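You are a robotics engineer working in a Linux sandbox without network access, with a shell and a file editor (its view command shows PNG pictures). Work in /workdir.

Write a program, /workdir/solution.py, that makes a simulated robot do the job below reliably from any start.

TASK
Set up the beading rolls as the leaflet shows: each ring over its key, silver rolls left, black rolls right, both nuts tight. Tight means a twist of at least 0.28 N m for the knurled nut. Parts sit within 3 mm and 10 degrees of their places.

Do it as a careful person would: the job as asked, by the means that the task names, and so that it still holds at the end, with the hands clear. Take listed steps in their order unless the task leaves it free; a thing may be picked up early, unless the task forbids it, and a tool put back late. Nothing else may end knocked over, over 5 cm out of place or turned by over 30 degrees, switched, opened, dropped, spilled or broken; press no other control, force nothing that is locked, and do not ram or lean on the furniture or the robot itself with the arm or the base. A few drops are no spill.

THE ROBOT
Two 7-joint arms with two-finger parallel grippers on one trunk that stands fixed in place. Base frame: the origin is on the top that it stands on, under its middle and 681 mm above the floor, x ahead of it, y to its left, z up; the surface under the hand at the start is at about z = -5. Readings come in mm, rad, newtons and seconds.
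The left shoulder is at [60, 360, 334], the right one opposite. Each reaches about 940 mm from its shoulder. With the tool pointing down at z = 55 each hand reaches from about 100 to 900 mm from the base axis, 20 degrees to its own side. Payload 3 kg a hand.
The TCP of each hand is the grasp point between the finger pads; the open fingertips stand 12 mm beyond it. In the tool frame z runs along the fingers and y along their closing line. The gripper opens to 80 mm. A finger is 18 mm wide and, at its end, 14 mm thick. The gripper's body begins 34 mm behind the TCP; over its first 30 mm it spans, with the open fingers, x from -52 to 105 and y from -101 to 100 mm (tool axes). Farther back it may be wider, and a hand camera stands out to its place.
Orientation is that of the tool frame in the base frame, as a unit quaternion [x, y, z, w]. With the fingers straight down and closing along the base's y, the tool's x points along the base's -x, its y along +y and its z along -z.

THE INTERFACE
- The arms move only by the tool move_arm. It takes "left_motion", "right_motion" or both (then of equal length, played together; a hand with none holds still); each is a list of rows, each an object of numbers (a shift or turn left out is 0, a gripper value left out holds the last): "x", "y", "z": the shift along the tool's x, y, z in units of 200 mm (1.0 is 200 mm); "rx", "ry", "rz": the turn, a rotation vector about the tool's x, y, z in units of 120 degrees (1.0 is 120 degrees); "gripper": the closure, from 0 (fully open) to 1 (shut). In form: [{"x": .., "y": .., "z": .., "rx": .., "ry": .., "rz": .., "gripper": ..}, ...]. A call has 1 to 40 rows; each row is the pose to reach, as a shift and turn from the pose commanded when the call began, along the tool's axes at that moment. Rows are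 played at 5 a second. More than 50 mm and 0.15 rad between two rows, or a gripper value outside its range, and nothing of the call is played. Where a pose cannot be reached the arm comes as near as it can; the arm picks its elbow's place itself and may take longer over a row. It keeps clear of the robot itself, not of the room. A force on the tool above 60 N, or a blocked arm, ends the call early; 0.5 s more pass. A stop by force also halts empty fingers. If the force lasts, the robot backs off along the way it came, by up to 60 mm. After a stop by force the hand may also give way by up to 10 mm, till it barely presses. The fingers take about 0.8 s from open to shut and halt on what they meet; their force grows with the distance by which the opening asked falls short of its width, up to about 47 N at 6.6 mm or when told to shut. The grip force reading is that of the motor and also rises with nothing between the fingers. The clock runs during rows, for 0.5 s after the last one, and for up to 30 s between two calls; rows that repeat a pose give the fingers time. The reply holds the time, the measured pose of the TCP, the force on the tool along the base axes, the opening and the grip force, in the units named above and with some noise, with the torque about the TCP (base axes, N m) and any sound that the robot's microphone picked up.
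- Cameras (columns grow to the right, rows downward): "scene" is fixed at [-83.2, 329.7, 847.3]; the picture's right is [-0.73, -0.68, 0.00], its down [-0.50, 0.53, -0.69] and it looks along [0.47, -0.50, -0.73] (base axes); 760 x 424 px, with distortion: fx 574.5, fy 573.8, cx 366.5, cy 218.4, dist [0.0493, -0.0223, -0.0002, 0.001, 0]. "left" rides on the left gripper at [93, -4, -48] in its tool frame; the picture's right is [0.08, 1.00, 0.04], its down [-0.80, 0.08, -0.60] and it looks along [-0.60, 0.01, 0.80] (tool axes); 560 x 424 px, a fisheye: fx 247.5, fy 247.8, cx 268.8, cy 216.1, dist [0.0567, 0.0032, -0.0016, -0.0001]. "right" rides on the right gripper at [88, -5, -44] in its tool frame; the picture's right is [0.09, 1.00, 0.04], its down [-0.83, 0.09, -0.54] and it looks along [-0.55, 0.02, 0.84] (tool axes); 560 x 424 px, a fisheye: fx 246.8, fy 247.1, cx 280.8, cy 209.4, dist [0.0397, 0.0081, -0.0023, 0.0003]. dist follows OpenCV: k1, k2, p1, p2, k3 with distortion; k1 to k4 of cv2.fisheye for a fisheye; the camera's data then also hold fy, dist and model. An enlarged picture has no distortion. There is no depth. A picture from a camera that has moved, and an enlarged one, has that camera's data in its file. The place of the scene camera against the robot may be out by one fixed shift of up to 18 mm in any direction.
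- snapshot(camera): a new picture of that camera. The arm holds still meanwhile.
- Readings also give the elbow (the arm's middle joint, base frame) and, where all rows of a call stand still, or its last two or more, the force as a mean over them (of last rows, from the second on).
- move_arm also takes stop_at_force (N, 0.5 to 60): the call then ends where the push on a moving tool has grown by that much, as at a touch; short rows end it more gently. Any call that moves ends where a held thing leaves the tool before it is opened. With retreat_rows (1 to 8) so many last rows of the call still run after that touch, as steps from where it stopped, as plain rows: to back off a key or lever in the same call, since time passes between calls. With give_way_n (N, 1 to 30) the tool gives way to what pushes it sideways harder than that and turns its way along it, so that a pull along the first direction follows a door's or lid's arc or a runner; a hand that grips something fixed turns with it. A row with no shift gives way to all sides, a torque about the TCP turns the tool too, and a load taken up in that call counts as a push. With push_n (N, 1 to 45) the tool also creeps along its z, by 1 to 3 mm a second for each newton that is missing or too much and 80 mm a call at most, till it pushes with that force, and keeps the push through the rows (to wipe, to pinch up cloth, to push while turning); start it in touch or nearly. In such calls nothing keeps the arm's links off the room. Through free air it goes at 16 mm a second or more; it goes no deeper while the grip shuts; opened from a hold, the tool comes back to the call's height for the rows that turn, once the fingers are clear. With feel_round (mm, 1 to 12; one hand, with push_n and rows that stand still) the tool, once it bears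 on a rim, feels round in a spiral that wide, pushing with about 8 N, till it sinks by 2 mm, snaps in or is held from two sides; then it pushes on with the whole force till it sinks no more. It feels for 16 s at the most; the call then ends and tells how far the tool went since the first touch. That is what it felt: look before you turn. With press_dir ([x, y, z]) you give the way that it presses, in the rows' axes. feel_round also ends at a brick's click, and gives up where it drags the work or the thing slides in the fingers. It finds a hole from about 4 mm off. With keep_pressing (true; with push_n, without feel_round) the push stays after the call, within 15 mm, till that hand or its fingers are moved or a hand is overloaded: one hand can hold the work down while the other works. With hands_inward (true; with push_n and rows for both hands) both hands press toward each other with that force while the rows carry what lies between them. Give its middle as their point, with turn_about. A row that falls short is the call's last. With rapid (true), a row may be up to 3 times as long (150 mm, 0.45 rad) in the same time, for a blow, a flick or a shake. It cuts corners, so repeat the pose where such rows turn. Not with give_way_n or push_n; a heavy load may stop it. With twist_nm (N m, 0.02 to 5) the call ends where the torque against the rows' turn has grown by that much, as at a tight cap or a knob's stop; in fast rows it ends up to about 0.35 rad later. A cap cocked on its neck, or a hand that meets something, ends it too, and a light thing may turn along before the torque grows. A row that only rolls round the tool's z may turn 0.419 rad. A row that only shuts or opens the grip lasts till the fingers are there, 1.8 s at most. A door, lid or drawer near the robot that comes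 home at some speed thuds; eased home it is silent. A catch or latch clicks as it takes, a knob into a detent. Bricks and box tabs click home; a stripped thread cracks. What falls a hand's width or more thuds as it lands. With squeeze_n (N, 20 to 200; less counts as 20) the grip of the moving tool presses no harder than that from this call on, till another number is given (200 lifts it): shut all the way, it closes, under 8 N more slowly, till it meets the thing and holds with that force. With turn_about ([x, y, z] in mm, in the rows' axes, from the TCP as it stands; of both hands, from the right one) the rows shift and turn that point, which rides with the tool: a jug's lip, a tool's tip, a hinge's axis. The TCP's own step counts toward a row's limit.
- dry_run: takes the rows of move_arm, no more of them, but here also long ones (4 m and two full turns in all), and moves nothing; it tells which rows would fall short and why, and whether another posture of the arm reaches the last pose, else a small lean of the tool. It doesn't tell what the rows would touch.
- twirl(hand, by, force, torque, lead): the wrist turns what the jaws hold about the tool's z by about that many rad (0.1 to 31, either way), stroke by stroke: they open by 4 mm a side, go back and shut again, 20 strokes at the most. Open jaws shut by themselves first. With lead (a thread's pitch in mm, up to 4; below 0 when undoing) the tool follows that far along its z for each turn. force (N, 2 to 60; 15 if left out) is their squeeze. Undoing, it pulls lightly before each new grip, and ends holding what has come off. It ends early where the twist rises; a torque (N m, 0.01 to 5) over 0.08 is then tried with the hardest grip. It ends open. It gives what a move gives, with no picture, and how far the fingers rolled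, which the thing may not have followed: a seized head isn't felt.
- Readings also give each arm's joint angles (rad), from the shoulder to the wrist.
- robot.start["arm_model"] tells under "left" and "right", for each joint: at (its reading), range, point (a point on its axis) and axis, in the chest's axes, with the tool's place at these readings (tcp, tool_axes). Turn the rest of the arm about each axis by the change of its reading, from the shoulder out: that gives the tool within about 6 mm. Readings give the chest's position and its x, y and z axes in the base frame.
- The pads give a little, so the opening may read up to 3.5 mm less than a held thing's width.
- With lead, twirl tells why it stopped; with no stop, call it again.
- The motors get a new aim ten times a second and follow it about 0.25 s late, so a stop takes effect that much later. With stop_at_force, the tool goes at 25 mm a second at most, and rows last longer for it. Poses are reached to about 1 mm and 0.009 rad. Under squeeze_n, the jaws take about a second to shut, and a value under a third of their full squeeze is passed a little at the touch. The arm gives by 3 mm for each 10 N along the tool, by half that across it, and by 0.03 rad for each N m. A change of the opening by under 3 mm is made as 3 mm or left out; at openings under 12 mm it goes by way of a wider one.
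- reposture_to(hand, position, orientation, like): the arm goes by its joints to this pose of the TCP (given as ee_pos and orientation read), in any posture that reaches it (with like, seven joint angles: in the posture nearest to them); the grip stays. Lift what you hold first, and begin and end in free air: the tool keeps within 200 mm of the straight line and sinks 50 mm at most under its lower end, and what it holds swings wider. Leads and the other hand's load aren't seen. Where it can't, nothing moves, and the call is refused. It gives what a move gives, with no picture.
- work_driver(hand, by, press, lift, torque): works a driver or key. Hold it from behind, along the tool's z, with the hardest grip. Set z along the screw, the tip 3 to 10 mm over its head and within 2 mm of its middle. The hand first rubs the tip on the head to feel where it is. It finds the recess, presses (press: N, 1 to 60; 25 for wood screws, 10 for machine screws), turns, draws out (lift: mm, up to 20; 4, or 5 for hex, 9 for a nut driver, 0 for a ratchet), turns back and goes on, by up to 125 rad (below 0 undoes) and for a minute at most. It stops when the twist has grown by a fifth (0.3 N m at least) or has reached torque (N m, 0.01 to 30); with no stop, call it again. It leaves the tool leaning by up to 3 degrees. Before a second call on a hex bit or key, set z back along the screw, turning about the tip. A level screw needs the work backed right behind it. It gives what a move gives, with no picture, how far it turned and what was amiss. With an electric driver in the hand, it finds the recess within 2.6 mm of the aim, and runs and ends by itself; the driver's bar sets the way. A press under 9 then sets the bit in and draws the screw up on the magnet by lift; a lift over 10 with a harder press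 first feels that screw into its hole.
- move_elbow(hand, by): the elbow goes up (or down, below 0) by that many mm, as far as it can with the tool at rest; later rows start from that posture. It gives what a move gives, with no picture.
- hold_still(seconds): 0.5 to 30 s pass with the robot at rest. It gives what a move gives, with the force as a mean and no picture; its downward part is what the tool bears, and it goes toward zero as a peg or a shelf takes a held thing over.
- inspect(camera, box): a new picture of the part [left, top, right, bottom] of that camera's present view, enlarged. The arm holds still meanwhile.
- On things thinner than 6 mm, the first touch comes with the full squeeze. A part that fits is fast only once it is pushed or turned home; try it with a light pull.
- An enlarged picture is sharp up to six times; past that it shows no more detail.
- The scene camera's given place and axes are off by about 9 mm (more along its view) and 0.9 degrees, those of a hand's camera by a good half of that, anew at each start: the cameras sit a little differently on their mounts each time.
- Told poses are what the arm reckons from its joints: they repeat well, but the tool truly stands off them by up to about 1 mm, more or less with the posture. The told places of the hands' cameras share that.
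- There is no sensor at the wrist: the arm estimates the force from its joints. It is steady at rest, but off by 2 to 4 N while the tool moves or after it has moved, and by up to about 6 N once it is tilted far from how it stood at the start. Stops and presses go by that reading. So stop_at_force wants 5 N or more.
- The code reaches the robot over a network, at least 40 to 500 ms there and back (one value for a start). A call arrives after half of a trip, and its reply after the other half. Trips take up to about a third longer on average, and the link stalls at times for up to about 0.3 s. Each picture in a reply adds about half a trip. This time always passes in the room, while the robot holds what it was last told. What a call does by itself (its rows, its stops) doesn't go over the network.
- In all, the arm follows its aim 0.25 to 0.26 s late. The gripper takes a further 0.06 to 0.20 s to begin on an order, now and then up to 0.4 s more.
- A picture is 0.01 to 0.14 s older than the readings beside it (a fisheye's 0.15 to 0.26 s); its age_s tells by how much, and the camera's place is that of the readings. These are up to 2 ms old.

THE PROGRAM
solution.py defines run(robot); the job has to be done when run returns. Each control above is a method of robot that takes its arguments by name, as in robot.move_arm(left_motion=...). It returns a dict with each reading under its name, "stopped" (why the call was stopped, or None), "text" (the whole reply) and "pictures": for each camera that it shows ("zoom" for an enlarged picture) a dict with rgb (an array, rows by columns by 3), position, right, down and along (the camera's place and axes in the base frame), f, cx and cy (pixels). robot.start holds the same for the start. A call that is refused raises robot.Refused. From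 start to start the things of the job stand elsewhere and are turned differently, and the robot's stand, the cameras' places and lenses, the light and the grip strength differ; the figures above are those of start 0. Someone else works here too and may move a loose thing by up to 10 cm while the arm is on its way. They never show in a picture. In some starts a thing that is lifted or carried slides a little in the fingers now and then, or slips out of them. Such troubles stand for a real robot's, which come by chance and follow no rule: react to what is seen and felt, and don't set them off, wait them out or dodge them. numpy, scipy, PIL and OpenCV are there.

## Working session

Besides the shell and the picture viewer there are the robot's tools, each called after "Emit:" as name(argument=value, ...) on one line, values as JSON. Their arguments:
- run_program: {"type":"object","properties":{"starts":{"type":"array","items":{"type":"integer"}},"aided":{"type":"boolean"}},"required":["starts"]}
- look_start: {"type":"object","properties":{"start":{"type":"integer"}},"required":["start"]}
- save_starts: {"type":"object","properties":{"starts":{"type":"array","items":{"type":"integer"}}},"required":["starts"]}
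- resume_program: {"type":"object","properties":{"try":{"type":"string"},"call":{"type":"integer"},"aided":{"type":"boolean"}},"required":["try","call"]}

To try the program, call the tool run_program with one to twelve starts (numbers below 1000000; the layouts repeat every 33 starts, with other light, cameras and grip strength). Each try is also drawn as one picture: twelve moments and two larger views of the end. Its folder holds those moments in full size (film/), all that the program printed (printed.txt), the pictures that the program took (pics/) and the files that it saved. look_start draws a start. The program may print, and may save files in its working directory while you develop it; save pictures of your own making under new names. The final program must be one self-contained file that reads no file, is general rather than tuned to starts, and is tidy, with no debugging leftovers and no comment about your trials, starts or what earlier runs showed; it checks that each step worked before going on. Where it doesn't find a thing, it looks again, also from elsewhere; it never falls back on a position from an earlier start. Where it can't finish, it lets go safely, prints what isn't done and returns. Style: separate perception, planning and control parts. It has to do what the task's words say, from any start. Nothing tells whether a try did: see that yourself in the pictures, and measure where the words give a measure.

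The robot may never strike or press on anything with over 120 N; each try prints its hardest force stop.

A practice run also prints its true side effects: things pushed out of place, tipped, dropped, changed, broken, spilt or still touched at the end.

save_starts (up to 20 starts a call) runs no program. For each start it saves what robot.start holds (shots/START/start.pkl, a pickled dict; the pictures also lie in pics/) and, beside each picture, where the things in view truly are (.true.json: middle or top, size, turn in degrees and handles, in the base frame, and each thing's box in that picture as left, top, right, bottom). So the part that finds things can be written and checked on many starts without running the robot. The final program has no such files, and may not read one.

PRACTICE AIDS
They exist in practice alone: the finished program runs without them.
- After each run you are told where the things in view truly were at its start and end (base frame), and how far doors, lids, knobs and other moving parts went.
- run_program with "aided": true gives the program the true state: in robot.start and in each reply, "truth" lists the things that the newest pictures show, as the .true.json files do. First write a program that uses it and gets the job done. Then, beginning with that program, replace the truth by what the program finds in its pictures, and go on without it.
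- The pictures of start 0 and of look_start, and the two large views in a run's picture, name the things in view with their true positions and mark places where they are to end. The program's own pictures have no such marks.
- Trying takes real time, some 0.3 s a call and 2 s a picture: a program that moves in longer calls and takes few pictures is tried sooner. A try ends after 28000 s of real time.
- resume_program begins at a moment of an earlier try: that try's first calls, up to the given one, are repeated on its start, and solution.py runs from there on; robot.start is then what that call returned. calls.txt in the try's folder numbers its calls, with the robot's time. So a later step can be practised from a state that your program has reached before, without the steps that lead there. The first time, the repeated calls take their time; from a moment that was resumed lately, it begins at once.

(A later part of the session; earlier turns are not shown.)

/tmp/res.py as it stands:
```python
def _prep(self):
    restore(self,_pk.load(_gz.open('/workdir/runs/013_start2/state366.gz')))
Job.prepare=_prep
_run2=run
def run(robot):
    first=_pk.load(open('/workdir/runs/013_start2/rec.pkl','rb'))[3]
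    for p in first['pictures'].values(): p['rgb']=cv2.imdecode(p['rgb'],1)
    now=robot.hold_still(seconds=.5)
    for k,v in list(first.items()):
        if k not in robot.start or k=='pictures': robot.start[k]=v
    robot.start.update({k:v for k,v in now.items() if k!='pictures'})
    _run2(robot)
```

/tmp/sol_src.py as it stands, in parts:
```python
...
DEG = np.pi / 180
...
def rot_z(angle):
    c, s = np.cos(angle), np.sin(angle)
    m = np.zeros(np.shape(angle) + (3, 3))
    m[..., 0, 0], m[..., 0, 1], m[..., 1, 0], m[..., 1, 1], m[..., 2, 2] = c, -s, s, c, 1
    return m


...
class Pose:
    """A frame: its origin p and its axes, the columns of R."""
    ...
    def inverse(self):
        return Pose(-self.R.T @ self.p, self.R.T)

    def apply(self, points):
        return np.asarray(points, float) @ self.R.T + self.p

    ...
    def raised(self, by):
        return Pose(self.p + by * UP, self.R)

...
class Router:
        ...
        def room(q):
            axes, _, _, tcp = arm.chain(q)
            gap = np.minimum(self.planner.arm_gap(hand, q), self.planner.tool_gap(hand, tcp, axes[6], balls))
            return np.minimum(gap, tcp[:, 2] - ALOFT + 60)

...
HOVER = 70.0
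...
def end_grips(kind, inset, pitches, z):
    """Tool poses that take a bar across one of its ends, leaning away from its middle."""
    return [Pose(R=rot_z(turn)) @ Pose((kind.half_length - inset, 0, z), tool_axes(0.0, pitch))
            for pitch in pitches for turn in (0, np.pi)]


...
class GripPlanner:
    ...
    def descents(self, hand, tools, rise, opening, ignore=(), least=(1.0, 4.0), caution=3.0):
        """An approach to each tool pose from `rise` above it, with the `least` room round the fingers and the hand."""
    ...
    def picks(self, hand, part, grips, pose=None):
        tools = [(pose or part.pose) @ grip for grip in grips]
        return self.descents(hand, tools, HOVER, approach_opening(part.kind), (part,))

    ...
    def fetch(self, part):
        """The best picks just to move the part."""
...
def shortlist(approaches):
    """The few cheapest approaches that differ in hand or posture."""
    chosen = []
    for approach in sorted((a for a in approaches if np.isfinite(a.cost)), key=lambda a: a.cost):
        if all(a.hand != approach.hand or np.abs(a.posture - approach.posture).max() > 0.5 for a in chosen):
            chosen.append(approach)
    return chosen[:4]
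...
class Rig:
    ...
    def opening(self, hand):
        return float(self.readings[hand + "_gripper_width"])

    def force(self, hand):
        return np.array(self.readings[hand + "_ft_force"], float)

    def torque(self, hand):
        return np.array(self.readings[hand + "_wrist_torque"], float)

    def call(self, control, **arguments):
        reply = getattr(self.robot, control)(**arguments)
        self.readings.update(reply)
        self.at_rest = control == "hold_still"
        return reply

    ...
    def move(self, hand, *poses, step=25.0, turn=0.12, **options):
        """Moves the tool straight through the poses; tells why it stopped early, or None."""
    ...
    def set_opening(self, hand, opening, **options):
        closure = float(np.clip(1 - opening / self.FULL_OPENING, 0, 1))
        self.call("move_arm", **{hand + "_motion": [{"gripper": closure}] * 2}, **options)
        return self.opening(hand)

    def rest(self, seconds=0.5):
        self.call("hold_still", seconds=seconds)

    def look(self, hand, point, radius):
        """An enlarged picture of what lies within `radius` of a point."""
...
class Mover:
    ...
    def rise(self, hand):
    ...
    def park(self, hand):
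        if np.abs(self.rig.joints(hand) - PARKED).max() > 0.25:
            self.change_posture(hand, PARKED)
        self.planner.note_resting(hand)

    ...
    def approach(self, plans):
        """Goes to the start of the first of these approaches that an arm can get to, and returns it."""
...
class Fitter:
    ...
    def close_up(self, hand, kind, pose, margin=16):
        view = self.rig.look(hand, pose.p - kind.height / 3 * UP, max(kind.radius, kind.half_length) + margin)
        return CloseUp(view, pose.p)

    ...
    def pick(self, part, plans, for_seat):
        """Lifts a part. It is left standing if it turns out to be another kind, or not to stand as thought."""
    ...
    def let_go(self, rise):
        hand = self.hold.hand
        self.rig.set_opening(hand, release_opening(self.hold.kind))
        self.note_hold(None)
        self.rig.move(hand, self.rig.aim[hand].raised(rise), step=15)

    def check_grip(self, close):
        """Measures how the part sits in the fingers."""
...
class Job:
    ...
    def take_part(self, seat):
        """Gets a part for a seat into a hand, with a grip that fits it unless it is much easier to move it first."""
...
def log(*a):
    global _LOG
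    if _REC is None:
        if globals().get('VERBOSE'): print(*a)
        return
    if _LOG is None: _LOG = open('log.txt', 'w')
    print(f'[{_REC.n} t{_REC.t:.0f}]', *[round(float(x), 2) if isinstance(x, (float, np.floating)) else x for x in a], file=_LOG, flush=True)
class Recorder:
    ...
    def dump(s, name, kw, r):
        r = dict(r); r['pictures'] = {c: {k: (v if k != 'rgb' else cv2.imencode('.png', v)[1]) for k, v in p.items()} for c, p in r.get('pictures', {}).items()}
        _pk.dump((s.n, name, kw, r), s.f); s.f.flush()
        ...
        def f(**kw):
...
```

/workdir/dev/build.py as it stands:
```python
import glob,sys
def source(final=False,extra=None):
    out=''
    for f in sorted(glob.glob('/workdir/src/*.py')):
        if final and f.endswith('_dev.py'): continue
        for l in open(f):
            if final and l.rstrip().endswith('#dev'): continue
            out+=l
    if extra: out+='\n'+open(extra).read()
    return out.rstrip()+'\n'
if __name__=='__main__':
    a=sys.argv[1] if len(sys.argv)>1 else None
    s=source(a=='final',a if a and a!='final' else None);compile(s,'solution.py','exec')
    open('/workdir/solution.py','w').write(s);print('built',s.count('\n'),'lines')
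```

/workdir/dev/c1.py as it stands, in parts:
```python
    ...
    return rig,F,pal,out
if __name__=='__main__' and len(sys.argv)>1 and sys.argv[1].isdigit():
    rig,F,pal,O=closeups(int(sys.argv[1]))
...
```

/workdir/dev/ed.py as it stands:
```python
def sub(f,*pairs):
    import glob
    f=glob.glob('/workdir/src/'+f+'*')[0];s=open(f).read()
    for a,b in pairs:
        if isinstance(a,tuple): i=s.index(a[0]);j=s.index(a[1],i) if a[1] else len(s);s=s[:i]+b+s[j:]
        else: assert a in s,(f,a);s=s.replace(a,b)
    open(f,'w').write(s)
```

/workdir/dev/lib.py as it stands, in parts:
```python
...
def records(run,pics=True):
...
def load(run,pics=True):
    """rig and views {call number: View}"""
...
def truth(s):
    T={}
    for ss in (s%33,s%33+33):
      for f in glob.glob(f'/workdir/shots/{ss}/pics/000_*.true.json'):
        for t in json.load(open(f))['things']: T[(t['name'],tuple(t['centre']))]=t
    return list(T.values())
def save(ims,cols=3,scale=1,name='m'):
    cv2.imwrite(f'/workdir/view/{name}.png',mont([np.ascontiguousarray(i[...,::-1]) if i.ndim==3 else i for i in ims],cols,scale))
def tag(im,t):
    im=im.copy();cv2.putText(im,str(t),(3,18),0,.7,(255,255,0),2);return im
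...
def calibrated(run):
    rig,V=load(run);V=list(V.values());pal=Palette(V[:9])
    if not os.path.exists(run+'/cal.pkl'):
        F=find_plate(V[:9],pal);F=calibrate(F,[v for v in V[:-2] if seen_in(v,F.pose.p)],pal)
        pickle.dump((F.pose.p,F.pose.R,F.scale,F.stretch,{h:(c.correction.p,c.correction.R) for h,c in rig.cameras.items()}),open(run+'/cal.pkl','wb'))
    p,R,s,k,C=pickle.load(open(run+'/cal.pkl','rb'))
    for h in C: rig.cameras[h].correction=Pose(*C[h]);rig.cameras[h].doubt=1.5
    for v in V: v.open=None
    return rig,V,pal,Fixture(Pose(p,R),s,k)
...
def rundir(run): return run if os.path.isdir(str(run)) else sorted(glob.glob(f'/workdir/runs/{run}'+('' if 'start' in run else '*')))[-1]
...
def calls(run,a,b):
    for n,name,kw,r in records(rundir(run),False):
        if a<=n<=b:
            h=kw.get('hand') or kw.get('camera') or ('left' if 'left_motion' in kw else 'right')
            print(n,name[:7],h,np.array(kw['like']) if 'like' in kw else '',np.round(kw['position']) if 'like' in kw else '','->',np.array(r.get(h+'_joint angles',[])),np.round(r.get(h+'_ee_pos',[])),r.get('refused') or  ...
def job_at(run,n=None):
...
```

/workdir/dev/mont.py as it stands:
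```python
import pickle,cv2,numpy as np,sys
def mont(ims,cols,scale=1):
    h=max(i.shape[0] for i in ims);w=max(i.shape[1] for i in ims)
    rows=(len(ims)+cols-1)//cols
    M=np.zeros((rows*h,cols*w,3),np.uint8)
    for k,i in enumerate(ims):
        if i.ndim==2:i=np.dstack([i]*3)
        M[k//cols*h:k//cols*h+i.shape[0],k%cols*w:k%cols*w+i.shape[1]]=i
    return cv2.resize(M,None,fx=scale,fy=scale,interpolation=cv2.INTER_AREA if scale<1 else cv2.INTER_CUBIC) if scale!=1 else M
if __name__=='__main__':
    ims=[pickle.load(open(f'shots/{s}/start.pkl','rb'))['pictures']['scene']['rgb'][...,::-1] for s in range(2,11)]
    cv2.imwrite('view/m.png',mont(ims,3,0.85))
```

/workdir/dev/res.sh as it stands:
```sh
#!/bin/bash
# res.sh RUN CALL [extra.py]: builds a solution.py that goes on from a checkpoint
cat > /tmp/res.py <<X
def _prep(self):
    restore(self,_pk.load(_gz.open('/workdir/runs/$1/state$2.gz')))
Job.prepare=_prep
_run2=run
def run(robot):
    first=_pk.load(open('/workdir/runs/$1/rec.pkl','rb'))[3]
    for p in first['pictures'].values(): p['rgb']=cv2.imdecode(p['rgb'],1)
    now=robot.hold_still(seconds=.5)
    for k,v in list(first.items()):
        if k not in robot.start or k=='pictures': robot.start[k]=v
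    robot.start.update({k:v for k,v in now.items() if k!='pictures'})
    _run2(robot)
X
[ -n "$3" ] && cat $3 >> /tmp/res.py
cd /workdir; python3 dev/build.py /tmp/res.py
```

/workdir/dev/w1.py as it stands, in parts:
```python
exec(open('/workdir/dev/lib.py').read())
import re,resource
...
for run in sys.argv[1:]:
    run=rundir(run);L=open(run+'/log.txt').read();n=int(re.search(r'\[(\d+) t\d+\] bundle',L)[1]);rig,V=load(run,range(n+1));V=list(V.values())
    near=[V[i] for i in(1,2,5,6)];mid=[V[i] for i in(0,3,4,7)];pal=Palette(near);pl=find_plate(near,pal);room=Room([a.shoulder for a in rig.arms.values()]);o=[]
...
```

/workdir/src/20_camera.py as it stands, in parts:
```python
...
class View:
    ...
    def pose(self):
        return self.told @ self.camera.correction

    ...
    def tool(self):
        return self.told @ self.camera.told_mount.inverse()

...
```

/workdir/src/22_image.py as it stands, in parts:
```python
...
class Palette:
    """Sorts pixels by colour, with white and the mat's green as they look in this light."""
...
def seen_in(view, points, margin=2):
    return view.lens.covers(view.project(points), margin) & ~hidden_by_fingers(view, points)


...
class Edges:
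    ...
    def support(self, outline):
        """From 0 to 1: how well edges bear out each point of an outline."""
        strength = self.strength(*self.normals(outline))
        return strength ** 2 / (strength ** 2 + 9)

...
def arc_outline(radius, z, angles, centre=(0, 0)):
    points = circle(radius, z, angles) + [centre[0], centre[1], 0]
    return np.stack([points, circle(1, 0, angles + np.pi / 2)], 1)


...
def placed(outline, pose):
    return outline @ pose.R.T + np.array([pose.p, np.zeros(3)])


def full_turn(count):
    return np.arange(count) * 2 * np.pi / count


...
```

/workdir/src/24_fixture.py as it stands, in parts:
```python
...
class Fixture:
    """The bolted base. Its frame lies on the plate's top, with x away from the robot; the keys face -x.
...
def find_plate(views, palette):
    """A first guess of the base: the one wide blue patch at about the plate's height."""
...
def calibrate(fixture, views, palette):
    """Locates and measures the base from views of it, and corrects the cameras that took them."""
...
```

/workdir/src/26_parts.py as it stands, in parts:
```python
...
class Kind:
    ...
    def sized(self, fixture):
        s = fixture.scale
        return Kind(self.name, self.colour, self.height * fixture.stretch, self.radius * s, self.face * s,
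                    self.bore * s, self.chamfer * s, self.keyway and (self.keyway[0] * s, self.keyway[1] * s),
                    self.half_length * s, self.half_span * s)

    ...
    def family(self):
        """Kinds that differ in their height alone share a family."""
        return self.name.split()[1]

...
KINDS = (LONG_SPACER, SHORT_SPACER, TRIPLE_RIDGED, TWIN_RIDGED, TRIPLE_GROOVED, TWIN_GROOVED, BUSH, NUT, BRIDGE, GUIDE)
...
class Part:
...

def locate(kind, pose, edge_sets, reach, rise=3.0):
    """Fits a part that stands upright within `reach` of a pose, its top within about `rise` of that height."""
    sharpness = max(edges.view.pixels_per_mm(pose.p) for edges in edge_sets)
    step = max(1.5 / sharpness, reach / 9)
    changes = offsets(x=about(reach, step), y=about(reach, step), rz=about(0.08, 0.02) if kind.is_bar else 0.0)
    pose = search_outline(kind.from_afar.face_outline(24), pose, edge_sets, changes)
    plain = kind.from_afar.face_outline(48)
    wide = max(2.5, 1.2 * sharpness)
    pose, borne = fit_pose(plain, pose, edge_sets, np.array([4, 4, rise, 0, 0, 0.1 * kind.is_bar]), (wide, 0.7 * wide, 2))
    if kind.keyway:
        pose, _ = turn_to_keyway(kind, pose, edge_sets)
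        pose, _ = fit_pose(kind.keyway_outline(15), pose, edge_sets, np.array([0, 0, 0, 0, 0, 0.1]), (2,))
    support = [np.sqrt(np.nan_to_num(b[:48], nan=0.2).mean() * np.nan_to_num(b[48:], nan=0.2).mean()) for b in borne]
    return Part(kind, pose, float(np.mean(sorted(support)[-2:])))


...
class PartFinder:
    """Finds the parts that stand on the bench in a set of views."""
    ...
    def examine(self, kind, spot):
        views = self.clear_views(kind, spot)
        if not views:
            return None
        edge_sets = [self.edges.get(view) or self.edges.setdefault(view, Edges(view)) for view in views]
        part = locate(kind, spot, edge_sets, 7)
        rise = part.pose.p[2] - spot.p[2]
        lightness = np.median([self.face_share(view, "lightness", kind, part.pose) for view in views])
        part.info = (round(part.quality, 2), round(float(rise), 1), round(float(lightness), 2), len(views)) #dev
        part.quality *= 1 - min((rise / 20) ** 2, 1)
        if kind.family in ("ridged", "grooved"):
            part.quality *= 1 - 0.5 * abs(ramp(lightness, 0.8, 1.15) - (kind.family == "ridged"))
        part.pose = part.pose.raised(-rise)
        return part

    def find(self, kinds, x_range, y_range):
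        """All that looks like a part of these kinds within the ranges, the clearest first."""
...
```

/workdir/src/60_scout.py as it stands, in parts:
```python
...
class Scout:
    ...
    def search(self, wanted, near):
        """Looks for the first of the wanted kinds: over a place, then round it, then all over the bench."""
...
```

```bash
cd /workdir && cat runs/01[3567]*/log.txt | grep "] measure" | awk '{q=$NF; k=$4" "$5; a[k]=a[k]" "q} END{for(k in a) print k,a[k]}' | while read a b r; do echo $a $b $(echo $r | tr ' ' '\n' | sort -n | tr '\n' ' ' | cut -c1-110); done; cat > dev/vv.py <<'X'
exec(open('/workdir/dev/lib.py').read())
# vv.py cols scale run:calls run:calls ...
ims=[]
for a in sys.argv[3:]:
    run,sel=a.split(':');ns=[n for p in sel.split(',') for n in (range(int(p.split('-')[0]),int(p.split('-')[1])+1) if '-' in p else [int(p)])]
    run=run.replace('s','_start');rig,V=load(rundir(run),ns);ims+=[tag(v.rgb,run.split('start')[1]+':'+str(n)) for n,v in V.items()]
save(ims,int(sys.argv[1]),float(sys.argv[2]))
X
python3 dev/vv.py 4 .6 017s0:256,271,278,286 017s10:155,163,167,171
```

```text
knurled nut 0.55 0.58 0.6 0.64 0.68 0.68 0.68 0.68 0.72 0.74 0.77 0.78 0.8 0.85 0.86 0.9 0.9
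triple ridged 0.14 0.15 0.15 0.18 0.21 0.69 0.76 0.77 0.8 0.82 0.83 0.96
short spacer 0.75 0.79 0.79 0.81 0.82 0.82 0.83 0.83 0.84 0.87 0.87 0.87 0.89 0.9 0.9 0.91 0.92 0.93 0.99 0.99
steady bridge 0.77 0.8 0.9 0.91 0.94 0.94
brass bush 0.72 0.82 0.82 0.84 0.86 0.87 0.89 0.91 0.93 0.93 0.95 0.96 0.97
twin grooved 0.47 0.54 0.56 0.56 0.61 0.63 0.73 0.8
triple grooved 0.6 0.66 0.69 0.7 0.7 0.7 0.7 0.7 0.7 0.73 0.77 0.8 0.88
rim guide 0.86 0.87 0.91 0.94
long spacer 0.63 0.68 0.69 0.71 0.73 0.74 0.74 0.76 0.79 0.8 0.8 0.82 0.85 0.85 0.87 0.87 0.88 0.88 0.88 0.89 0.93
twin ridged 0.07 0.14 0.15 0.16 0.17 0.17 0.18 0.33 0.81 0.82 0.85 0.85 0.85 0.93 0.94 0.94
```

View /workdir/view/m.png

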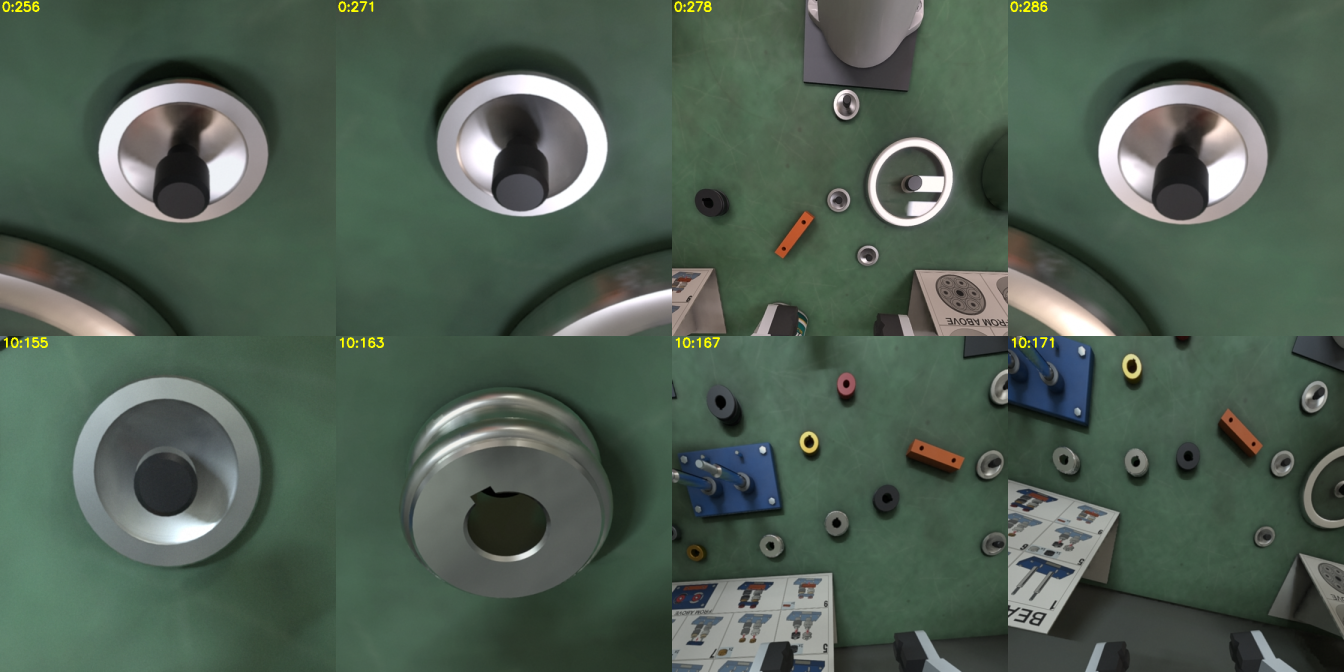

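```bash
cd /workdir && cat > /tmp/e.py <<'X'
exec(open('/workdir/dev/ed.py').read())
sub('26',('''def locate(kind''','''def plainness(kind, pose, edge_sets):
    """From 0 to 1: how free of circular edges a roll's wide face is, unlike that of a lid or a cup."""
    if kind.family not in ("ridged", "grooved"):
        return 1.0
    radii = kind.bore + (kind.face - kind.bore) * np.linspace(0.35, 0.7, 10)
    circles = placed(np.array([arc_outline(radius, 0, full_turn(32)) for radius in radii]), pose)
    return 1 - float(np.mean([edges.support(circles).mean(1).max() for edges in edge_sets]))


def locate(kind'''),
('round(float(lightness), 2), len(views))','round(float(lightness), 2), len(views), round(plainness(kind, part.pose, edge_sets), 2))'))
X
python3 /tmp/e.py; cat > dev/f1.py <<'X'
exec(open('/workdir/dev/lib.py').read())
import re,resource
def survey_of(run):
    run=rundir(run);L=open(run+'/log.txt').read();n=int(re.search(r'\[(\d+) t\d+\] bundle',L)[1]);rig,V=load(run,range(n+1));V=list(V.values());pal=Palette(V[:8])
    if not os.path.exists(run+'/cal.pkl'):
        F=find_plate(V[:-10],pal);F=calibrate(F,[v for v in V if seen_in(v,F.pose.p)],pal)
        pickle.dump((F.pose.p,F.pose.R,F.scale,F.stretch,{h:(c.correction.p,c.correction.R) for h,c in rig.cameras.items()}),open(run+'/cal.pkl','wb'))
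    p,R,s,k,C=pickle.load(open(run+'/cal.pkl','rb'))
    for h in C: rig.cameras[h].correction=Pose(*C[h]);rig.cameras[h].doubt=1.5
    for v in V: v.open=None
    return rig,V,pal,Fixture(Pose(p,R),s,k)
if __name__=='__main__':
  for run in sys.argv[1:]:
    rig,V,pal,F=survey_of(run);T=truth(int(run.split('start')[1]));o=[]
    for p in PartFinder(V,pal,F).find([k.sized(F) for k in KINDS],(-60,780),(-1050,640)):
        t=min(T,key=lambda t:np.hypot(*(p.pose.p-t['centre'])[:2]));real=np.hypot(*(p.pose.p-t['centre'])[:2])<8 and t['name'] in [k.name for k in KINDS]
        if not real or 'roll' in p.kind.name or t['name']!=p.kind.name: o.append(('F' if not real else 'r' if t['name']==p.kind.name else 'MIS')+p.kind.family[0]+'%d/%d'%(p.quality*100,p.info[4]*100))
    print(run[-7:],' '.join(o),resource.getrusage(0).ru_maxrss//1024,flush=True)
X
(python3 dev/f1.py runs/017_start{0,3,4,5,6,7,9} > /tmp/o1 &  python3 dev/f1.py runs/017_start1* runs/012_* > /tmp/o2; wait); cat /tmp/o1 /tmp/o2
```

```text
_start0 rg75/85 rg74/90 rr62/52 Fs53/100 Fs53/100 Fr47/26 MISr47/88 Fs43/100 339
_start3 rr77/85 rr76/83 rg74/98 rg69/98 Fs53/100 Fs51/100 Fs48/100 Fs45/100 346
_start4 rr82/91 rg72/95 rg71/96 rr55/98 Fs50/100 Fs49/100 Fs48/100 Fs43/100 Fb39/100 422
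_start5 rr79/43 rr72/64 rg71/88 MISg64/99 Fs49/100 Fr45/38 Fs43/100 Fs43/100 Fs36/100 436
_start6 rg77/92 rg76/95 rr67/76 rr60/94 Fs54/100 Fs53/100 Fs51/100 Fs50/100 436
_start7 rg67/98 rr63/89 rr57/61 rg56/89 Fs45/100 Fs41/100 Fs41/100 436
_start9 MISr76/90 rr72/89 rg70/97 rg68/95 Fs44/100 Fs40/100 Fs35/100 436
start10 rg76/99 rg72/79 rr66/50 Fr56/39 Fr55/37 Fr55/38 rr52/99 Fs41/100 335
start11 MISr80/72 MISg74/94 rr73/85 rg53/96 Fr52/53 Fr52/51 Fr49/54 Fs41/100 361
start12 rg75/87 rg75/96 rr73/73 MISg68/83 MISs59/100 Fs56/100 Fs51/100 Fr49/32 Fs40/100 443
_start1 rg75/91 rr75/79 rr67/69 rg66/87 Fr44/45 Fs43/100 Fr41/49 Fr41/48 443
_start2 rg73/81 rr72/65 rg71/99 rr65/99 Fr52/38 Fr50/41 Fr49/33 Fs44/100 Fs36/100 443
start28 rg72/94 rr66/70 MISg61/98 MISr60/94 Fr48/38 Fs47/100 Fs46/100 Fg37/68 Fg36/71 443
_start8 rr82/95 rg73/97 rg71/96 rr66/95 Fs56/100 Fs49/100 Fs48/100 Fs41/100 443
```

```bash
cd /workdir && cat > dev/lg.sh <<'X'
#!/bin/bash
# lg.sh 017s6 A B [grep -v pattern]
r=$(echo $1 | sed 's/s/_start/'); awk -v a=$2 -v b=$3 '{n=substr($1,2)+0} n>=a&&n<=b' /workdir/runs/$r/log.txt | grep -v -E "${4:-ZZZ}" | sed -E 's/ +/ /g; s/\[ /[/g; s/ t[0-9]+\]/]/' | cut -c1-${W:-170}
X
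chmod +x dev/lg.sh; dev/lg.sh 017s6 140 200 "way |hop |stock"; echo; dev/lg.sh 017s6 420 430 "way |hop |stock"; echo;  dev/lg.sh 017s6 535 570 "way |hop |stock"
```

```text
[144] measure triple ridged roll [-0.66 -0.78 0.18] dz 0.18 dyaw 0.27 q 0.83
[146] grasp 0.75
[147] approach left [332.79 -72.84 134.3 ] cost 0.11 [0.92 0.05 0.09 2.33 -0.01 0.76 -1.43]
[151] held [0.05 -0.47 -0.41] [0.15 -0.02 -0.23] q 0.78
[151] tip [2.25 2.14 0. ] 0.5
[153] slide [-0.31 0.19 0.16] [1.6 1.4 -2.1]
[154] slide [-0.91 -0.51 4.7 ] [-4.2 1.4 10.6]
[155] TROUBLE Trouble('it does not slide on')
[155] approach left [333.06 -73.24 134.3 ] cost 0.11 [0.86 0.05 0.15 2.33 -0.01 0.76 -1.43]
[159] held [0.54 -0.09 -0.11] [-0.14 -5.93 -1.49] q 0.75
[159] tip [1.87 2.22 0. ] 0.42
[161] slide [0.17 0.19 0.41] [1.5 0.3 -4. ]
[162] slide [-1.13 -1.11 3.5 ] [-2.6 -0.1 5.5]
[163] TROUBLE Trouble('it does not slide on')
[163] approach left [332.96 -73.41 134.3 ] cost 0.13 [0.74 0.06 0.3 2.31 -0.17 0.79 -1.32]
[167] held [0.63 -0.13 0.23] [-0.24 -6. -1.55] q 0.72
[167] tip [1.82 2.15 0. ] 0.29
[169] slide [-0.47 0.07 0.13] [0.5 0.6 -3.3]
[170] slide [0.23 0.37 0.5 ] [1.2 -1.5 -3.9]
[174] SEATED left triple ridged roll [-0.5 -0.29 0.65] 75.98 q 0.28
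[174] === SEAT right triple grooved roll cpu 30.7
[174] approach left [559.69 143.63 18.32] cost 2.4 [0.34 0.4 0.06 2.24 -0.05 0.5 -0.98]
[179] measure triple grooved roll [0.23 -0.09 0.24] dz 0.24 dyaw 3.55 q 0.7
[180] move_arm {'stopped': 'stopped in row 7 (left hand): the force on the tool changed by as much as was asked'}
[181] TROUBLE Trouble('the fingers did not get it')
[183] WAY FAILED left None (np.float64(4.557813558112248), np.float64(0.01655649144323237))
[192] approach left [559.44 143.82 18.32] cost 1.75 [0.34 0.4 0.07 2.24 -0.06 0.5 -1.13]
[197] measure triple grooved roll [0.61 -0.3 0.05] dz 0.05 dyaw 1.88 q 0.69
[198] move_arm {'stopped': 'stopped in row 9 (left hand): the force on the tool changed by as much as was asked'}
[199] TROUBLE Trouble('the fingers did not get it')

[426] measure brass bush [-0.11 0.98 0.21] dz 0.21 dyaw 0.66 q 0.89
[427] move_arm {'stopped': 'stopped in row 14 (right hand): the force on the tool changed by as much as was asked'}
[428] TROUBLE Trouble('the fingers did not get it')

[540] measure rim guide [0.18 0.55 -0.31] dz -0.31 dyaw -0.04 q 0.86
[542] grasp -0.06
[543] approach right [270.29 -56.06 37.21] cost 0.2 [0.99 0.44 0.14 2.23 -0.4 1.37 -0.16]
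[547] TROUBLE Blocked('no arm gets there')
[547] approach right [270.29 -56.06 37.21] cost 0.33 [0.48 0.55 0.65 2.21 -0.6 1.48 0.02]
[555] held [-11.51 -0.25 11.05] [-0.02 -18.96 -0.19] q 0.93
[555] tip [-3.06 -0.88 0. ] 0.5
[557] move_arm {'stopped': 'stopped in row 3 (right hand): the force on the tool changed by as much as was asked'}
[557] slide [-0.3 0.07 6.18] [-0.5 0.4 3.9]
[558] TROUBLE Trouble('it does not slide on')
[558] TROUBLE Blocked('no arm gets there')
[558] approach right [403.52 209.9 12.29] cost 3.02 [0.99 0.74 0.25 1.92 -1.97 1.15 -0.55]
[563] held [-0.04 -0.13 0.04] [0.17 0.13 0.42] q 0.95
[564] move_arm {'stopped': 'stopped in row 14 (right hand): the force on the tool changed by as much as was asked'}
[565] TROUBLE Trouble('something stands where it was to be set down')
[565] approach right [257.42 120.35 12.48] cost 2.64 [0.53 0.86 0.4 1.75 0.59 1.5 0.59]
[570] held [-0.05 0.08 0.21] [-0.1 0. -0.32] q 0.94
```

```bash
cd /workdir && cat > dev/st.py <<'X'
import sys,glob,re,numpy as np
np.set_printoptions(precision=1,suppress=True,linewidth=200)
fl=lambda s:[float(x) for x in re.findall(r'-?\d+\.?\d*(?:e-?\d+)?',s)]
tips=[]
for d in sorted(sum((glob.glob(f'/workdir/runs/{a}*') for a in sys.argv[1:]),[])):
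    o=[]
    for l in open(d+'/log.txt'):
        n=l[1:].split()[0];x=l.split('] ',1)[-1]
        if x.startswith('held'):
            v=fl(x)
            if np.abs(v[:3]).max()>1.5 or np.abs(v[3:6]).max()>2.5 or v[6]<.4: o.append(f'H{n}{np.array(v)}')
        if x.startswith('tip'):
            v=fl(x);tips.append(v)
            if np.abs(v[:2]).max()>1.2 and v[3]>.3: o.append(f'T{n}{np.array(v)[[0,1,3]]}')
        if x.startswith('SEATED'):
            v=fl(x)
            if abs(v[2])>1.5 or abs(v[3])>7 or v[4]<.36: o.append(f'S{n}{x.split()[3][:3]}{np.array(v[2:4])}{v[4]}')
    print(d[-7:],re.sub(' +',' ',' '.join(o))[:700])
t=np.array(tips);g=t[t[:,3]>.7];print(len(t),len(g),(t[:,3]<.3).sum(),'good',np.percentile(np.hypot(*g[:,:2].T),[50,90,100]))
X
python3 dev/st.py 017; cat > dev/fo.py <<'X'
exec(open('/workdir/dev/lib.py').read())
# fo.py 017s6:1,2,3-5
for a in sys.argv[1:]:
    run,sel=a.split(':');ns=[n for p in sel.split(',') for n in (range(int(p.split('-')[0]),int(p.split('-')[1])+1) if '-' in p else [int(p)])]
    for n,name,kw,r in records(rundir(run.replace('s','_start')),False):
        if name not in('hold_still','start'): h=kw.get('hand') or kw.get('camera') or ('left' if 'left_motion' in kw else 'right')
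        if n in ns and name not in('inspect','dry_run') and 'refused' not in r: print(n,'t%.0f'%r['t'],name[:5],h[0],*[str(np.array(r[h+k])).replace('  ',' ') for k in('_ee_pos','_ft_force','_wrist_torque','_gripper_width','_joint angles')],(r['stopped'] or '')[:18])
        if n>max(ns): break
X
python3 dev/fo.py 017s6:177-183,198,425-428,557,564
```

```text
_start0 H112[-0.6 0. 0.6 -0. 0.1 2.6 0.8] S119spa[ 0.5 138.6]0.68 H135[-0.1 -0.3 1. -0.1 0.2 4.9 0.8] S165rid[ 0.9 59.4]0.72 H180[ 0.3 0.2 1. -0. -0.8 3.6 0.7] T180[3.4 0.5 0.4] H188[ 0.6 0.1 0.1 0.3 -7. 1.9 0.7] S195gro[ 0.1 -44.5]0.39 H212[-2.8 -0.2 0.7 0.1 -0.2 1.1 0.7]
start10 
start11 T159[-0. 1.5 0.4] S193gro[ 0.2 30.9]0.56 T248[0.1 1.9 0.4] S277gro[0.6 0.3]0.2 T312[ 2.4 -0.6 0.8] S319bus[ -0.5 165.8]0.64 T350[ 0.7 -1.4 0.9]
start12 
_start3 S117spa[ 1. 71.8]0.47 S140spa[ 1.1 -81.5]0.58 S185gro[0.9 1.9]0.23 S245spa[ 1.1 136.9]0.7 S264rid[ 0.6 49.5]0.29 T348[-0.7 2.8 0.4] H444[-1.8 0.1 -1.3 0.1 -0.2 0. 0.7]
_start4 
_start5 
_start6 T151[2.2 2.1 0.5] H159[ 0.5 -0.1 -0.1 -0.1 -5.9 -1.5 0.8] T159[1.9 2.2 0.4] H167[ 0.6 -0.1 0.2 -0.2 -6. -1.6 0.7] S174rid[ 0.7 76. ]0.28 S353spa[ 0.9 -29.7]0.69 S456bus[ 0.5 -175.8]0.72 H476[ -9.1 -0.4 15.2 -0. -17.6 -0.1 0.8] H555[-11.5 -0.2 11.1 -0. -19. -0.2 0.9] T555[-3.1 -0.9 0.5]
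_start7 S124spa[ 1.2 54.8]0.47 H136[ 0.4 0.2 0.8 0.1 -0. 4.3 0.7] T158[-2.5 1. 0.3] S188gro[ 1.6 -150.4]0.18 S229spa[ 1.2 45.9]0.65 H332[ 0.3 0.2 5.1 0. 0.3 -0. 0.8] H447[0.1 0.3 3. 0. 0.8 0. 0.7] S453nut[-8.6 0. ]0.1
_start9 S120spa[ 1.6 11.5]0.39 H144[-0.2 0.2 -0.1 -0.1 -0.4 3.2 0.7] S151spa[ 1.6 -50. ]0.42 S170rid[ 1.2 50.8]0.71 T185[-3.3 0.4 0.4] H205[1.5 0.5 2. 0.1 2.6 0. 0.8] H299[ 0.2 -0.3 1.7 0.1 -1.7 -5.4 0.7] S330gro[ 0.1 171.3]0.54
77 32 17 good [0.4 0.9 2.5]
177 t333 move_ l [559.8 143.7 88.5] [-0.3 0.  0.4] [-0.21 0.06 0.15] 72.1 [-0.24 0.5  0.61 2.21 -0.54 0.57 -0.64] 
178 t334 hold_ l [559.8 143.7 88.5] [-0.4 0.  0.4] [-0.17 0.05 0.15] 72.1 [-0.24 0.5  0.61 2.21 -0.54 0.57 -0.64] 
180 t338 move_ l [560.4 142.5 67.8] [-1.4 0.5 4.8] [-0.26 -0.04 0.06] 72.1 [-0.2  0.54 0.56 2.21 -0.57 0.52 -0.57] stopped in row 7 (
181 t339 move_ l [559.4 144.1 87.1] [0. 0.2 0.2] [-0.18 0.22 0.16] 72.1 [-0.23 0.5  0.61 2.2 -0.53 0.6 -0.65] 
183 t344 move_ l [581.5 79.7 332.4] [-0.8 1.1 0.5] [-0.23 -0.1  0.05] 72.1 [-0.15 0.41 0.87 1.64 -0.53 1.55 -0.57] 
198 t373 move_ l [559.5 142.7 53.9] [-0.4 0.1 0.4] [-0.09 0.15 0.17] 72.1 [ 0.41 0.48 -0.  2.23 0.02 0.42 -1.15] stopped in row 9 (
425 t844 hold_ r [ 428.5 -497.3  79.3] [-0.6 0.5 0.6] [-0.06 -0.02 0.23] 56.0 [-0.26 0.14 -0.09 2.74 0.05 0.27 0.38] 
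427 t848 move_ r [ 428.8 -496.3  23.1] [-0.8 0.6 1.8] [-0.12 -0.15 0.11] 56.0 [-0.31 0.34 -0.02 2.69 0.11 0.1  0.32] stopped in row 14 
428 t850 move_ r [ 428.6 -497.4  79.2] [-0.9 0.8 1.5] [-0.1 -0.08 0.05] 56.0 [-0.25 0.14 -0.1  2.74 0.05 0.26 0.37] 
557 t1451 move_ r [266.8 -56.4 52.6] [-0.5 0.4 3.9] [0.29 0.1 0.13] 24.5 [ 0.65 0.84 0.55 1.94 -0.63 1.81 0.1 ] stopped in row 3 (
564 t1471 move_ r [403.8 210.1 27.9] [ 0.7 -0.5 4. ] [-0.11 0.32 0.19] 24.5 [ 0.72 0.95 0.55 1.87 -2.17 1.34 -0.59] stopped in row 14 
```

```bash
cd /workdir && python3 dev/vv.py 4 .65 017s0:119,165,180 017s6:151,179,353,476,555 017s11:312,350,277 017s7:453
```

```text
(no output)
```

View /workdir/view/m.png

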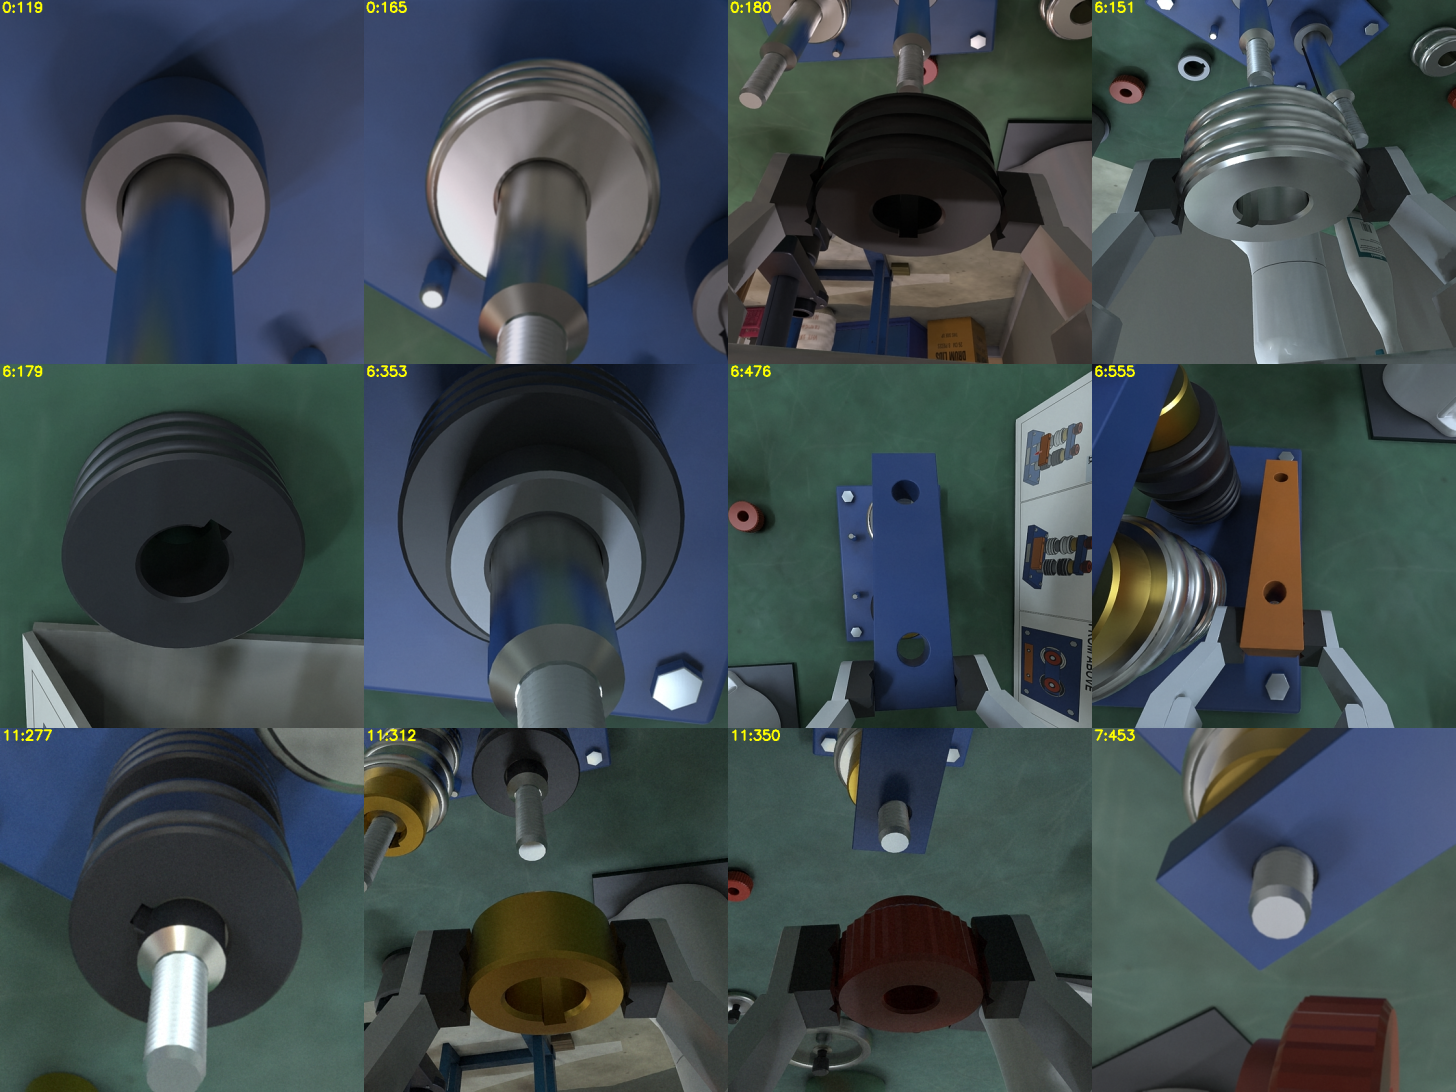

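```bash
cd /workdir && ls runs/017_start6/*.gz | sed 's/.*state//' | sort -n | tail -3; dev/lg.sh 017s6 428 440 "way |hop " | head -8; cat > /tmp/x.py <<'X'
def _asm(self):
    rig=self.rig;f=self.fitter;seat=self.open_seats[0]
    def chk(t):
        h=f.hold;log(t,rig.force(h.hand),rig.torque(h.hand),rig.readings[h.hand+'_finger_force'],rig.opening(h.hand));f.check_grip(f.close_up(h.hand,h.kind,rig.aim[h.hand]@h.grip.inverse()))
    g=f.grasp
    def grasp(hand,kind,tool):
        log('before',rig.force(hand),rig.torque(hand));return g(hand,kind,tool)
    f.grasp=grasp
    self.take_part(seat);chk('lifted');rig.rest(10);chk('10s');rig.rest(20);chk('30s');h=f.hold.hand
    rig.move(h,rig.aim[h].raised(150),step=25);chk('up');rig.move(h,rig.aim[h].raised(-150),step=25);chk('down');self.mover.rise(h);chk('rise');self.mover.park(h);chk('park')
Job.assemble=_asm
X
dev/res.sh 017_start6 $(ls runs/017_start6/*.gz | sed 's/.*state//;s/.gz//' | sort -n | tail -1) /tmp/x.py
```

```text
483.gz
506.gz
532.gz
[428] TROUBLE Trouble('the fingers did not get it')
[432] stock knurled nut [394.89 -428.96 13.15] 0.0 0.91 (0.94, 3.3, 0.69, 1) False
[432] stock brass bush [470.63 -460.01 11.11] -66.71 0.85 (0.89, -4.1, 1.22, 1) True
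[432] approach right [470.63 -460.01 9.27] cost 1.73 [-0.17 0.19 -0.06 2.65 0.04 0.3 0.9 ]
built 2373 lines
```

Emit:
resume_program(try="017_start6", call=532)

```text
start 6: the program ran to its end; ended at 1468 s after 28 calls; force stops 0; side effects: br guide is still touched; picture: runs/018_start6/film.png
truly, at the start (base frame, mm): long spacer middle [364.0, -557.0, 8.0], turned -142.0 degrees; triple ridged roll middle [317.0, -287.0, 8.0], turned -9.0 degrees; short spacer middle [393.0, 70.0, 3.0], turned 71.0 degrees; twin ridged roll middle [412.0, -315.0, 10.0], turned 39.0 degrees; brass bush middle [429.0, -497.0, 3.0], turned 27.0 degrees; long spacer middle [205.0, 183.0, 8.0], turned 55.0 degrees; triple grooved roll middle [560.0, 144.0, 8.0], turned 151.0 degrees; short spacer middle [205.0, -86.0, 3.0], turned 62.0 degrees; twin grooved roll middle [218.0, -477.0, 10.0], turned 49.0 degrees; brass bush middle [466.0, 164.0, 3.0], turned 7.0 degrees; steady bridge middle [108.0, -218.0, 3.0], turned -94.0 degrees; rim guide middle [200.0, 293.0, 10.0], turned -5.0 degrees; knurled nut middle [120.0, -38.0, 4.0], turned -13.0 degrees; knurled nut middle [395.0, -428.0, 4.0], turned 0.0 degrees; deionised water jug middle [568.0, -621.0, 138.0], turned 23.0 degrees; leaflet middle [622.0, -132.0, 130.0], turned -89.0 degrees
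truly, at the end (base frame, mm): long spacer middle [333.0, -153.0, 30.0], turned -90.0 degrees; triple ridged roll middle [332.0, -73.0, 57.0], turned -94.0 degrees; short spacer middle [333.0, -73.0, 78.0], turned -90.0 degrees; twin ridged roll middle [332.0, -73.0, 101.0], turned -90.0 degrees; brass bush middle [332.0, -153.0, 125.0], turned -90.0 degrees; long spacer middle [332.0, -73.0, 30.0], turned -91.0 degrees; triple grooved roll middle [333.0, -153.0, 57.0], turned -89.0 degrees; short spacer middle [332.0, -153.0, 78.0], turned -90.0 degrees; twin grooved roll middle [332.0, -153.0, 101.0], turned -91.0 degrees; brass bush middle [333.0, -73.0, 125.0], turned -90.0 degrees; steady bridge middle [334.0, -113.0, 141.0], turned 90.0 degrees; rim guide middle [413.0, 361.0, 714.0], turned -178.0 degrees; knurled nut middle [333.0, -153.0, 158.0], turned 152.0 degrees; knurled nut middle [333.0, -72.0, 158.0], turned 130.0 degrees
The roll set is assembled.
```

```bash
cd /workdir && dev/lg.sh 018s6 0 100 "way |hop "; dev/lg.sh 017s6 542 555
```

```text
[0] approach left [256.68 287.69 15.77] cost 2.66 [0.21 0.17 0.04 2.71 0.13 1.17 0.05]
[5] measure rim guide [0.08 0.36 -0.63] dz -0.63 dyaw -0.03 q 0.93
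[5] before [0.5 1.7 -0.1] [-0.09 0. 0.29]
[7] grasp -0.06
[8] lifted [2.5 0.6 -2.3] [-0.35 -0.18 0.46] 35.8 24.5
[10] held [-16.71 -0.93 13.35] [0.6 -22.73 -0.32] q 0.96
[11] 10s [2.1 0.4 -1.6] [-0.37 -0.05 0.5 ] 36.4 24.5
[12] held [-0.01 0.13 -0.06] [-0.18 -0.07 -0.08] q 0.95
[13] 30s [2.5 0.1 -1.3] [-0.38 0. 0.53] 35.9 24.1
[14] held [-0.03 0.11 -0.02] [-0.13 -0.1 0.08] q 0.96
[15] up [0.7 2.1 -0.1] [0.03 -0.04 0.05] 35.9 24.1
[17] held [-3.48 0.4 1.47] [-0.3 -3.86 0.38] q 0.94
[18] down [0.7 -0.5 -0.8] [0.11 -0.04 0.1 ] 36.3 24.1
[20] held [0.28 0.07 -0.14] [-0.15 0.34 -0.3 ] q 0.96
[22] rise [0.8 1.9 -0.8] [-0.23 0.1 0.15] 35.4 24.1
[24] held [-0.05 0.08 -0.01] [-0.08 0.03 0.02] q 0.96
[25] park [-0.6 -2.3 -0.1] [0.12 0.19 0.09] 35.8 24.1
[27] held [0.23 -0.02 -0.32] [0.07 -0.27 0.54] q 0.92
[27] real 58.79 cpu 3.27
[542] grasp -0.06
[543] approach right [270.29 -56.06 37.21] cost 0.2 [0.99 0.44 0.14 2.23 -0.4 1.37 -0.16]
[547] BLOCKED <run_path>.Blocked: the right arm found no way up
[547] TROUBLE Blocked('no arm gets there')
[547] approach right [270.29 -56.06 37.21] cost 0.33 [0.48 0.55 0.65 2.21 -0.6 1.48 0.02]
[550] way right 15 [[274, 346, 235], [296, 262, 334], [305, 225, 368], [334, 116, 440]] off 0.04 [0.23 0.17 0.71 1.64 0.35 1.66 1.03]
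[551] hop right 1 0.01 [0.25 -0.48 0.49 2.21 -0.14 1.65 -0.9 ]
[553] way right 16 [[344, -135, 440], [339, -129, 421], [271, -57, 224], [270, -56, 86]] off 0.02 [0.45 0.58 0.69 2.19 -0.62 1.51 0.04]
[555] held [-11.51 -0.25 11.05] [-0.02 -18.96 -0.19] q 0.93
[555] tip [-3.06 -0.88 0. ] 0.5
```

```bash
cd /workdir && cat > /tmp/x.py <<'X'
def _asm(self):
    rig=self.rig;f=self.fitter;seat=self.open_seats[0];part=self.room.loose[0];kind=part.kind
    for th,ins,dep in((52,4.5,9),(52,4.5,14),(58,9,9),(58,9,13),(58,9,17),(52,9,13),(58,13,13),(45,4.5,13)):
        grips=end_grips(kind,ins,[th*DEG],-dep)
        plans=shortlist(self.grips.picks('right',part,grips))
        if not hasattr(f,'moved'):
            f.moved=1;f.pick(part,self.grips.fetch(part),False);h=f.hold;pose=Pose((330,170,part.pose.p[2]),rot_z(np.pi/2))
            pl=self.mover.approach(shortlist(self.grips.descents(h.hand,[pose@h.grip,pose@Pose(R=rot_z(np.pi))@h.grip],HOVER,40)));rig.move(h.hand,pl.tool,step=8);f.let_go(HOVER);part=Part(kind,pose);self.room.loose.append(part)
            rig.set_opening(h.hand,80)
            for s in(1,-1): rig.look(h.hand,rig.pose(h.hand).apply([0,40*s,0]),20)
            plans=shortlist(self.grips.picks('right',part,grips))
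        f.pick(part,plans,True);h=f.hold;g0=h.grip;tool=rig.aim[h.hand].raised(-HOVER);log('GRIP',th,ins,dep)
        for k in range(2):
            f.check_grip(f.close_up(h.hand,h.kind,rig.aim[h.hand]@h.grip.inverse()))
            if not k: rig.move(h.hand,rig.aim[h.hand].raised(90),rig.aim[h.hand],step=45)
        rig.move(h.hand,tool.raised(1),step=5,stop_at_force=15);log('down',rig.pose(h.hand).p-tool.p);f.let_go(HOVER);part=Part(kind,part.pose);self.room.loose.append(part)
Job.assemble=_asm
X
dev/res.sh 017_start6 532 /tmp/x.py
```

```text
built 2379 lines
```

Emit:
resume_program(try="017_start6", call=532)

```text
start 6: the program ran to its end; ended at 1447 s after 25 calls; force stops 0; side effects: none; picture: runs/019_start6/film.png
truly, at the start (base frame, mm): long spacer middle [364.0, -557.0, 8.0], turned -142.0 degrees; triple ridged roll middle [317.0, -287.0, 8.0], turned -9.0 degrees; short spacer middle [393.0, 70.0, 3.0], turned 71.0 degrees; twin ridged roll middle [412.0, -315.0, 10.0], turned 39.0 degrees; brass bush middle [429.0, -497.0, 3.0], turned 27.0 degrees; long spacer middle [205.0, 183.0, 8.0], turned 55.0 degrees; triple grooved roll middle [560.0, 144.0, 8.0], turned 151.0 degrees; short spacer middle [205.0, -86.0, 3.0], turned 62.0 degrees; twin grooved roll middle [218.0, -477.0, 10.0], turned 49.0 degrees; brass bush middle [466.0, 164.0, 3.0], turned 7.0 degrees; steady bridge middle [108.0, -218.0, 3.0], turned -94.0 degrees; rim guide middle [200.0, 293.0, 10.0], turned -5.0 degrees; knurled nut middle [120.0, -38.0, 4.0], turned -13.0 degrees; knurled nut middle [395.0, -428.0, 4.0], turned 0.0 degrees; deionised water jug middle [568.0, -621.0, 138.0], turned 23.0 degrees; leaflet middle [622.0, -132.0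, 130.0], turned -89.0 degrees
truly, at the end (base frame, mm): triple ridged roll middle [332.0, -73.0, 57.0], turned -94.0 degrees; short spacer middle [333.0, -73.0, 78.0], turned -90.0 degrees; twin ridged roll middle [332.0, -73.0, 101.0], turned -90.0 degrees; brass bush middle [332.0, -153.0, 125.0], turned -90.0 degrees; long spacer middle [332.0, -73.0, 30.0], turned -91.0 degrees; triple grooved roll middle [333.0, -153.0, 57.0], turned -89.0 degrees; twin grooved roll middle [332.0, -153.0, 101.0], turned -91.0 degrees; brass bush middle [333.0, -73.0, 125.0], turned -90.0 degrees; steady bridge middle [334.0, -113.0, 141.0], turned 90.0 degrees; rim guide middle [331.0, 169.0, 10.0], turned 90.0 degrees; knurled nut middle [333.0, -153.0, 158.0], turned 152.0 degrees; knurled nut middle [333.0, -72.0, 158.0], turned 130.0 degrees
Not done: rim guide - no arm gets there
```

```bash
cd /workdir && dev/lg.sh 019s6 0 300 "way |hop |approach|measure|grasp"; python3 dev/vv.py 4 .7 019s6:0-40
```

```text
[24] real 35.8 cpu 2.51
```

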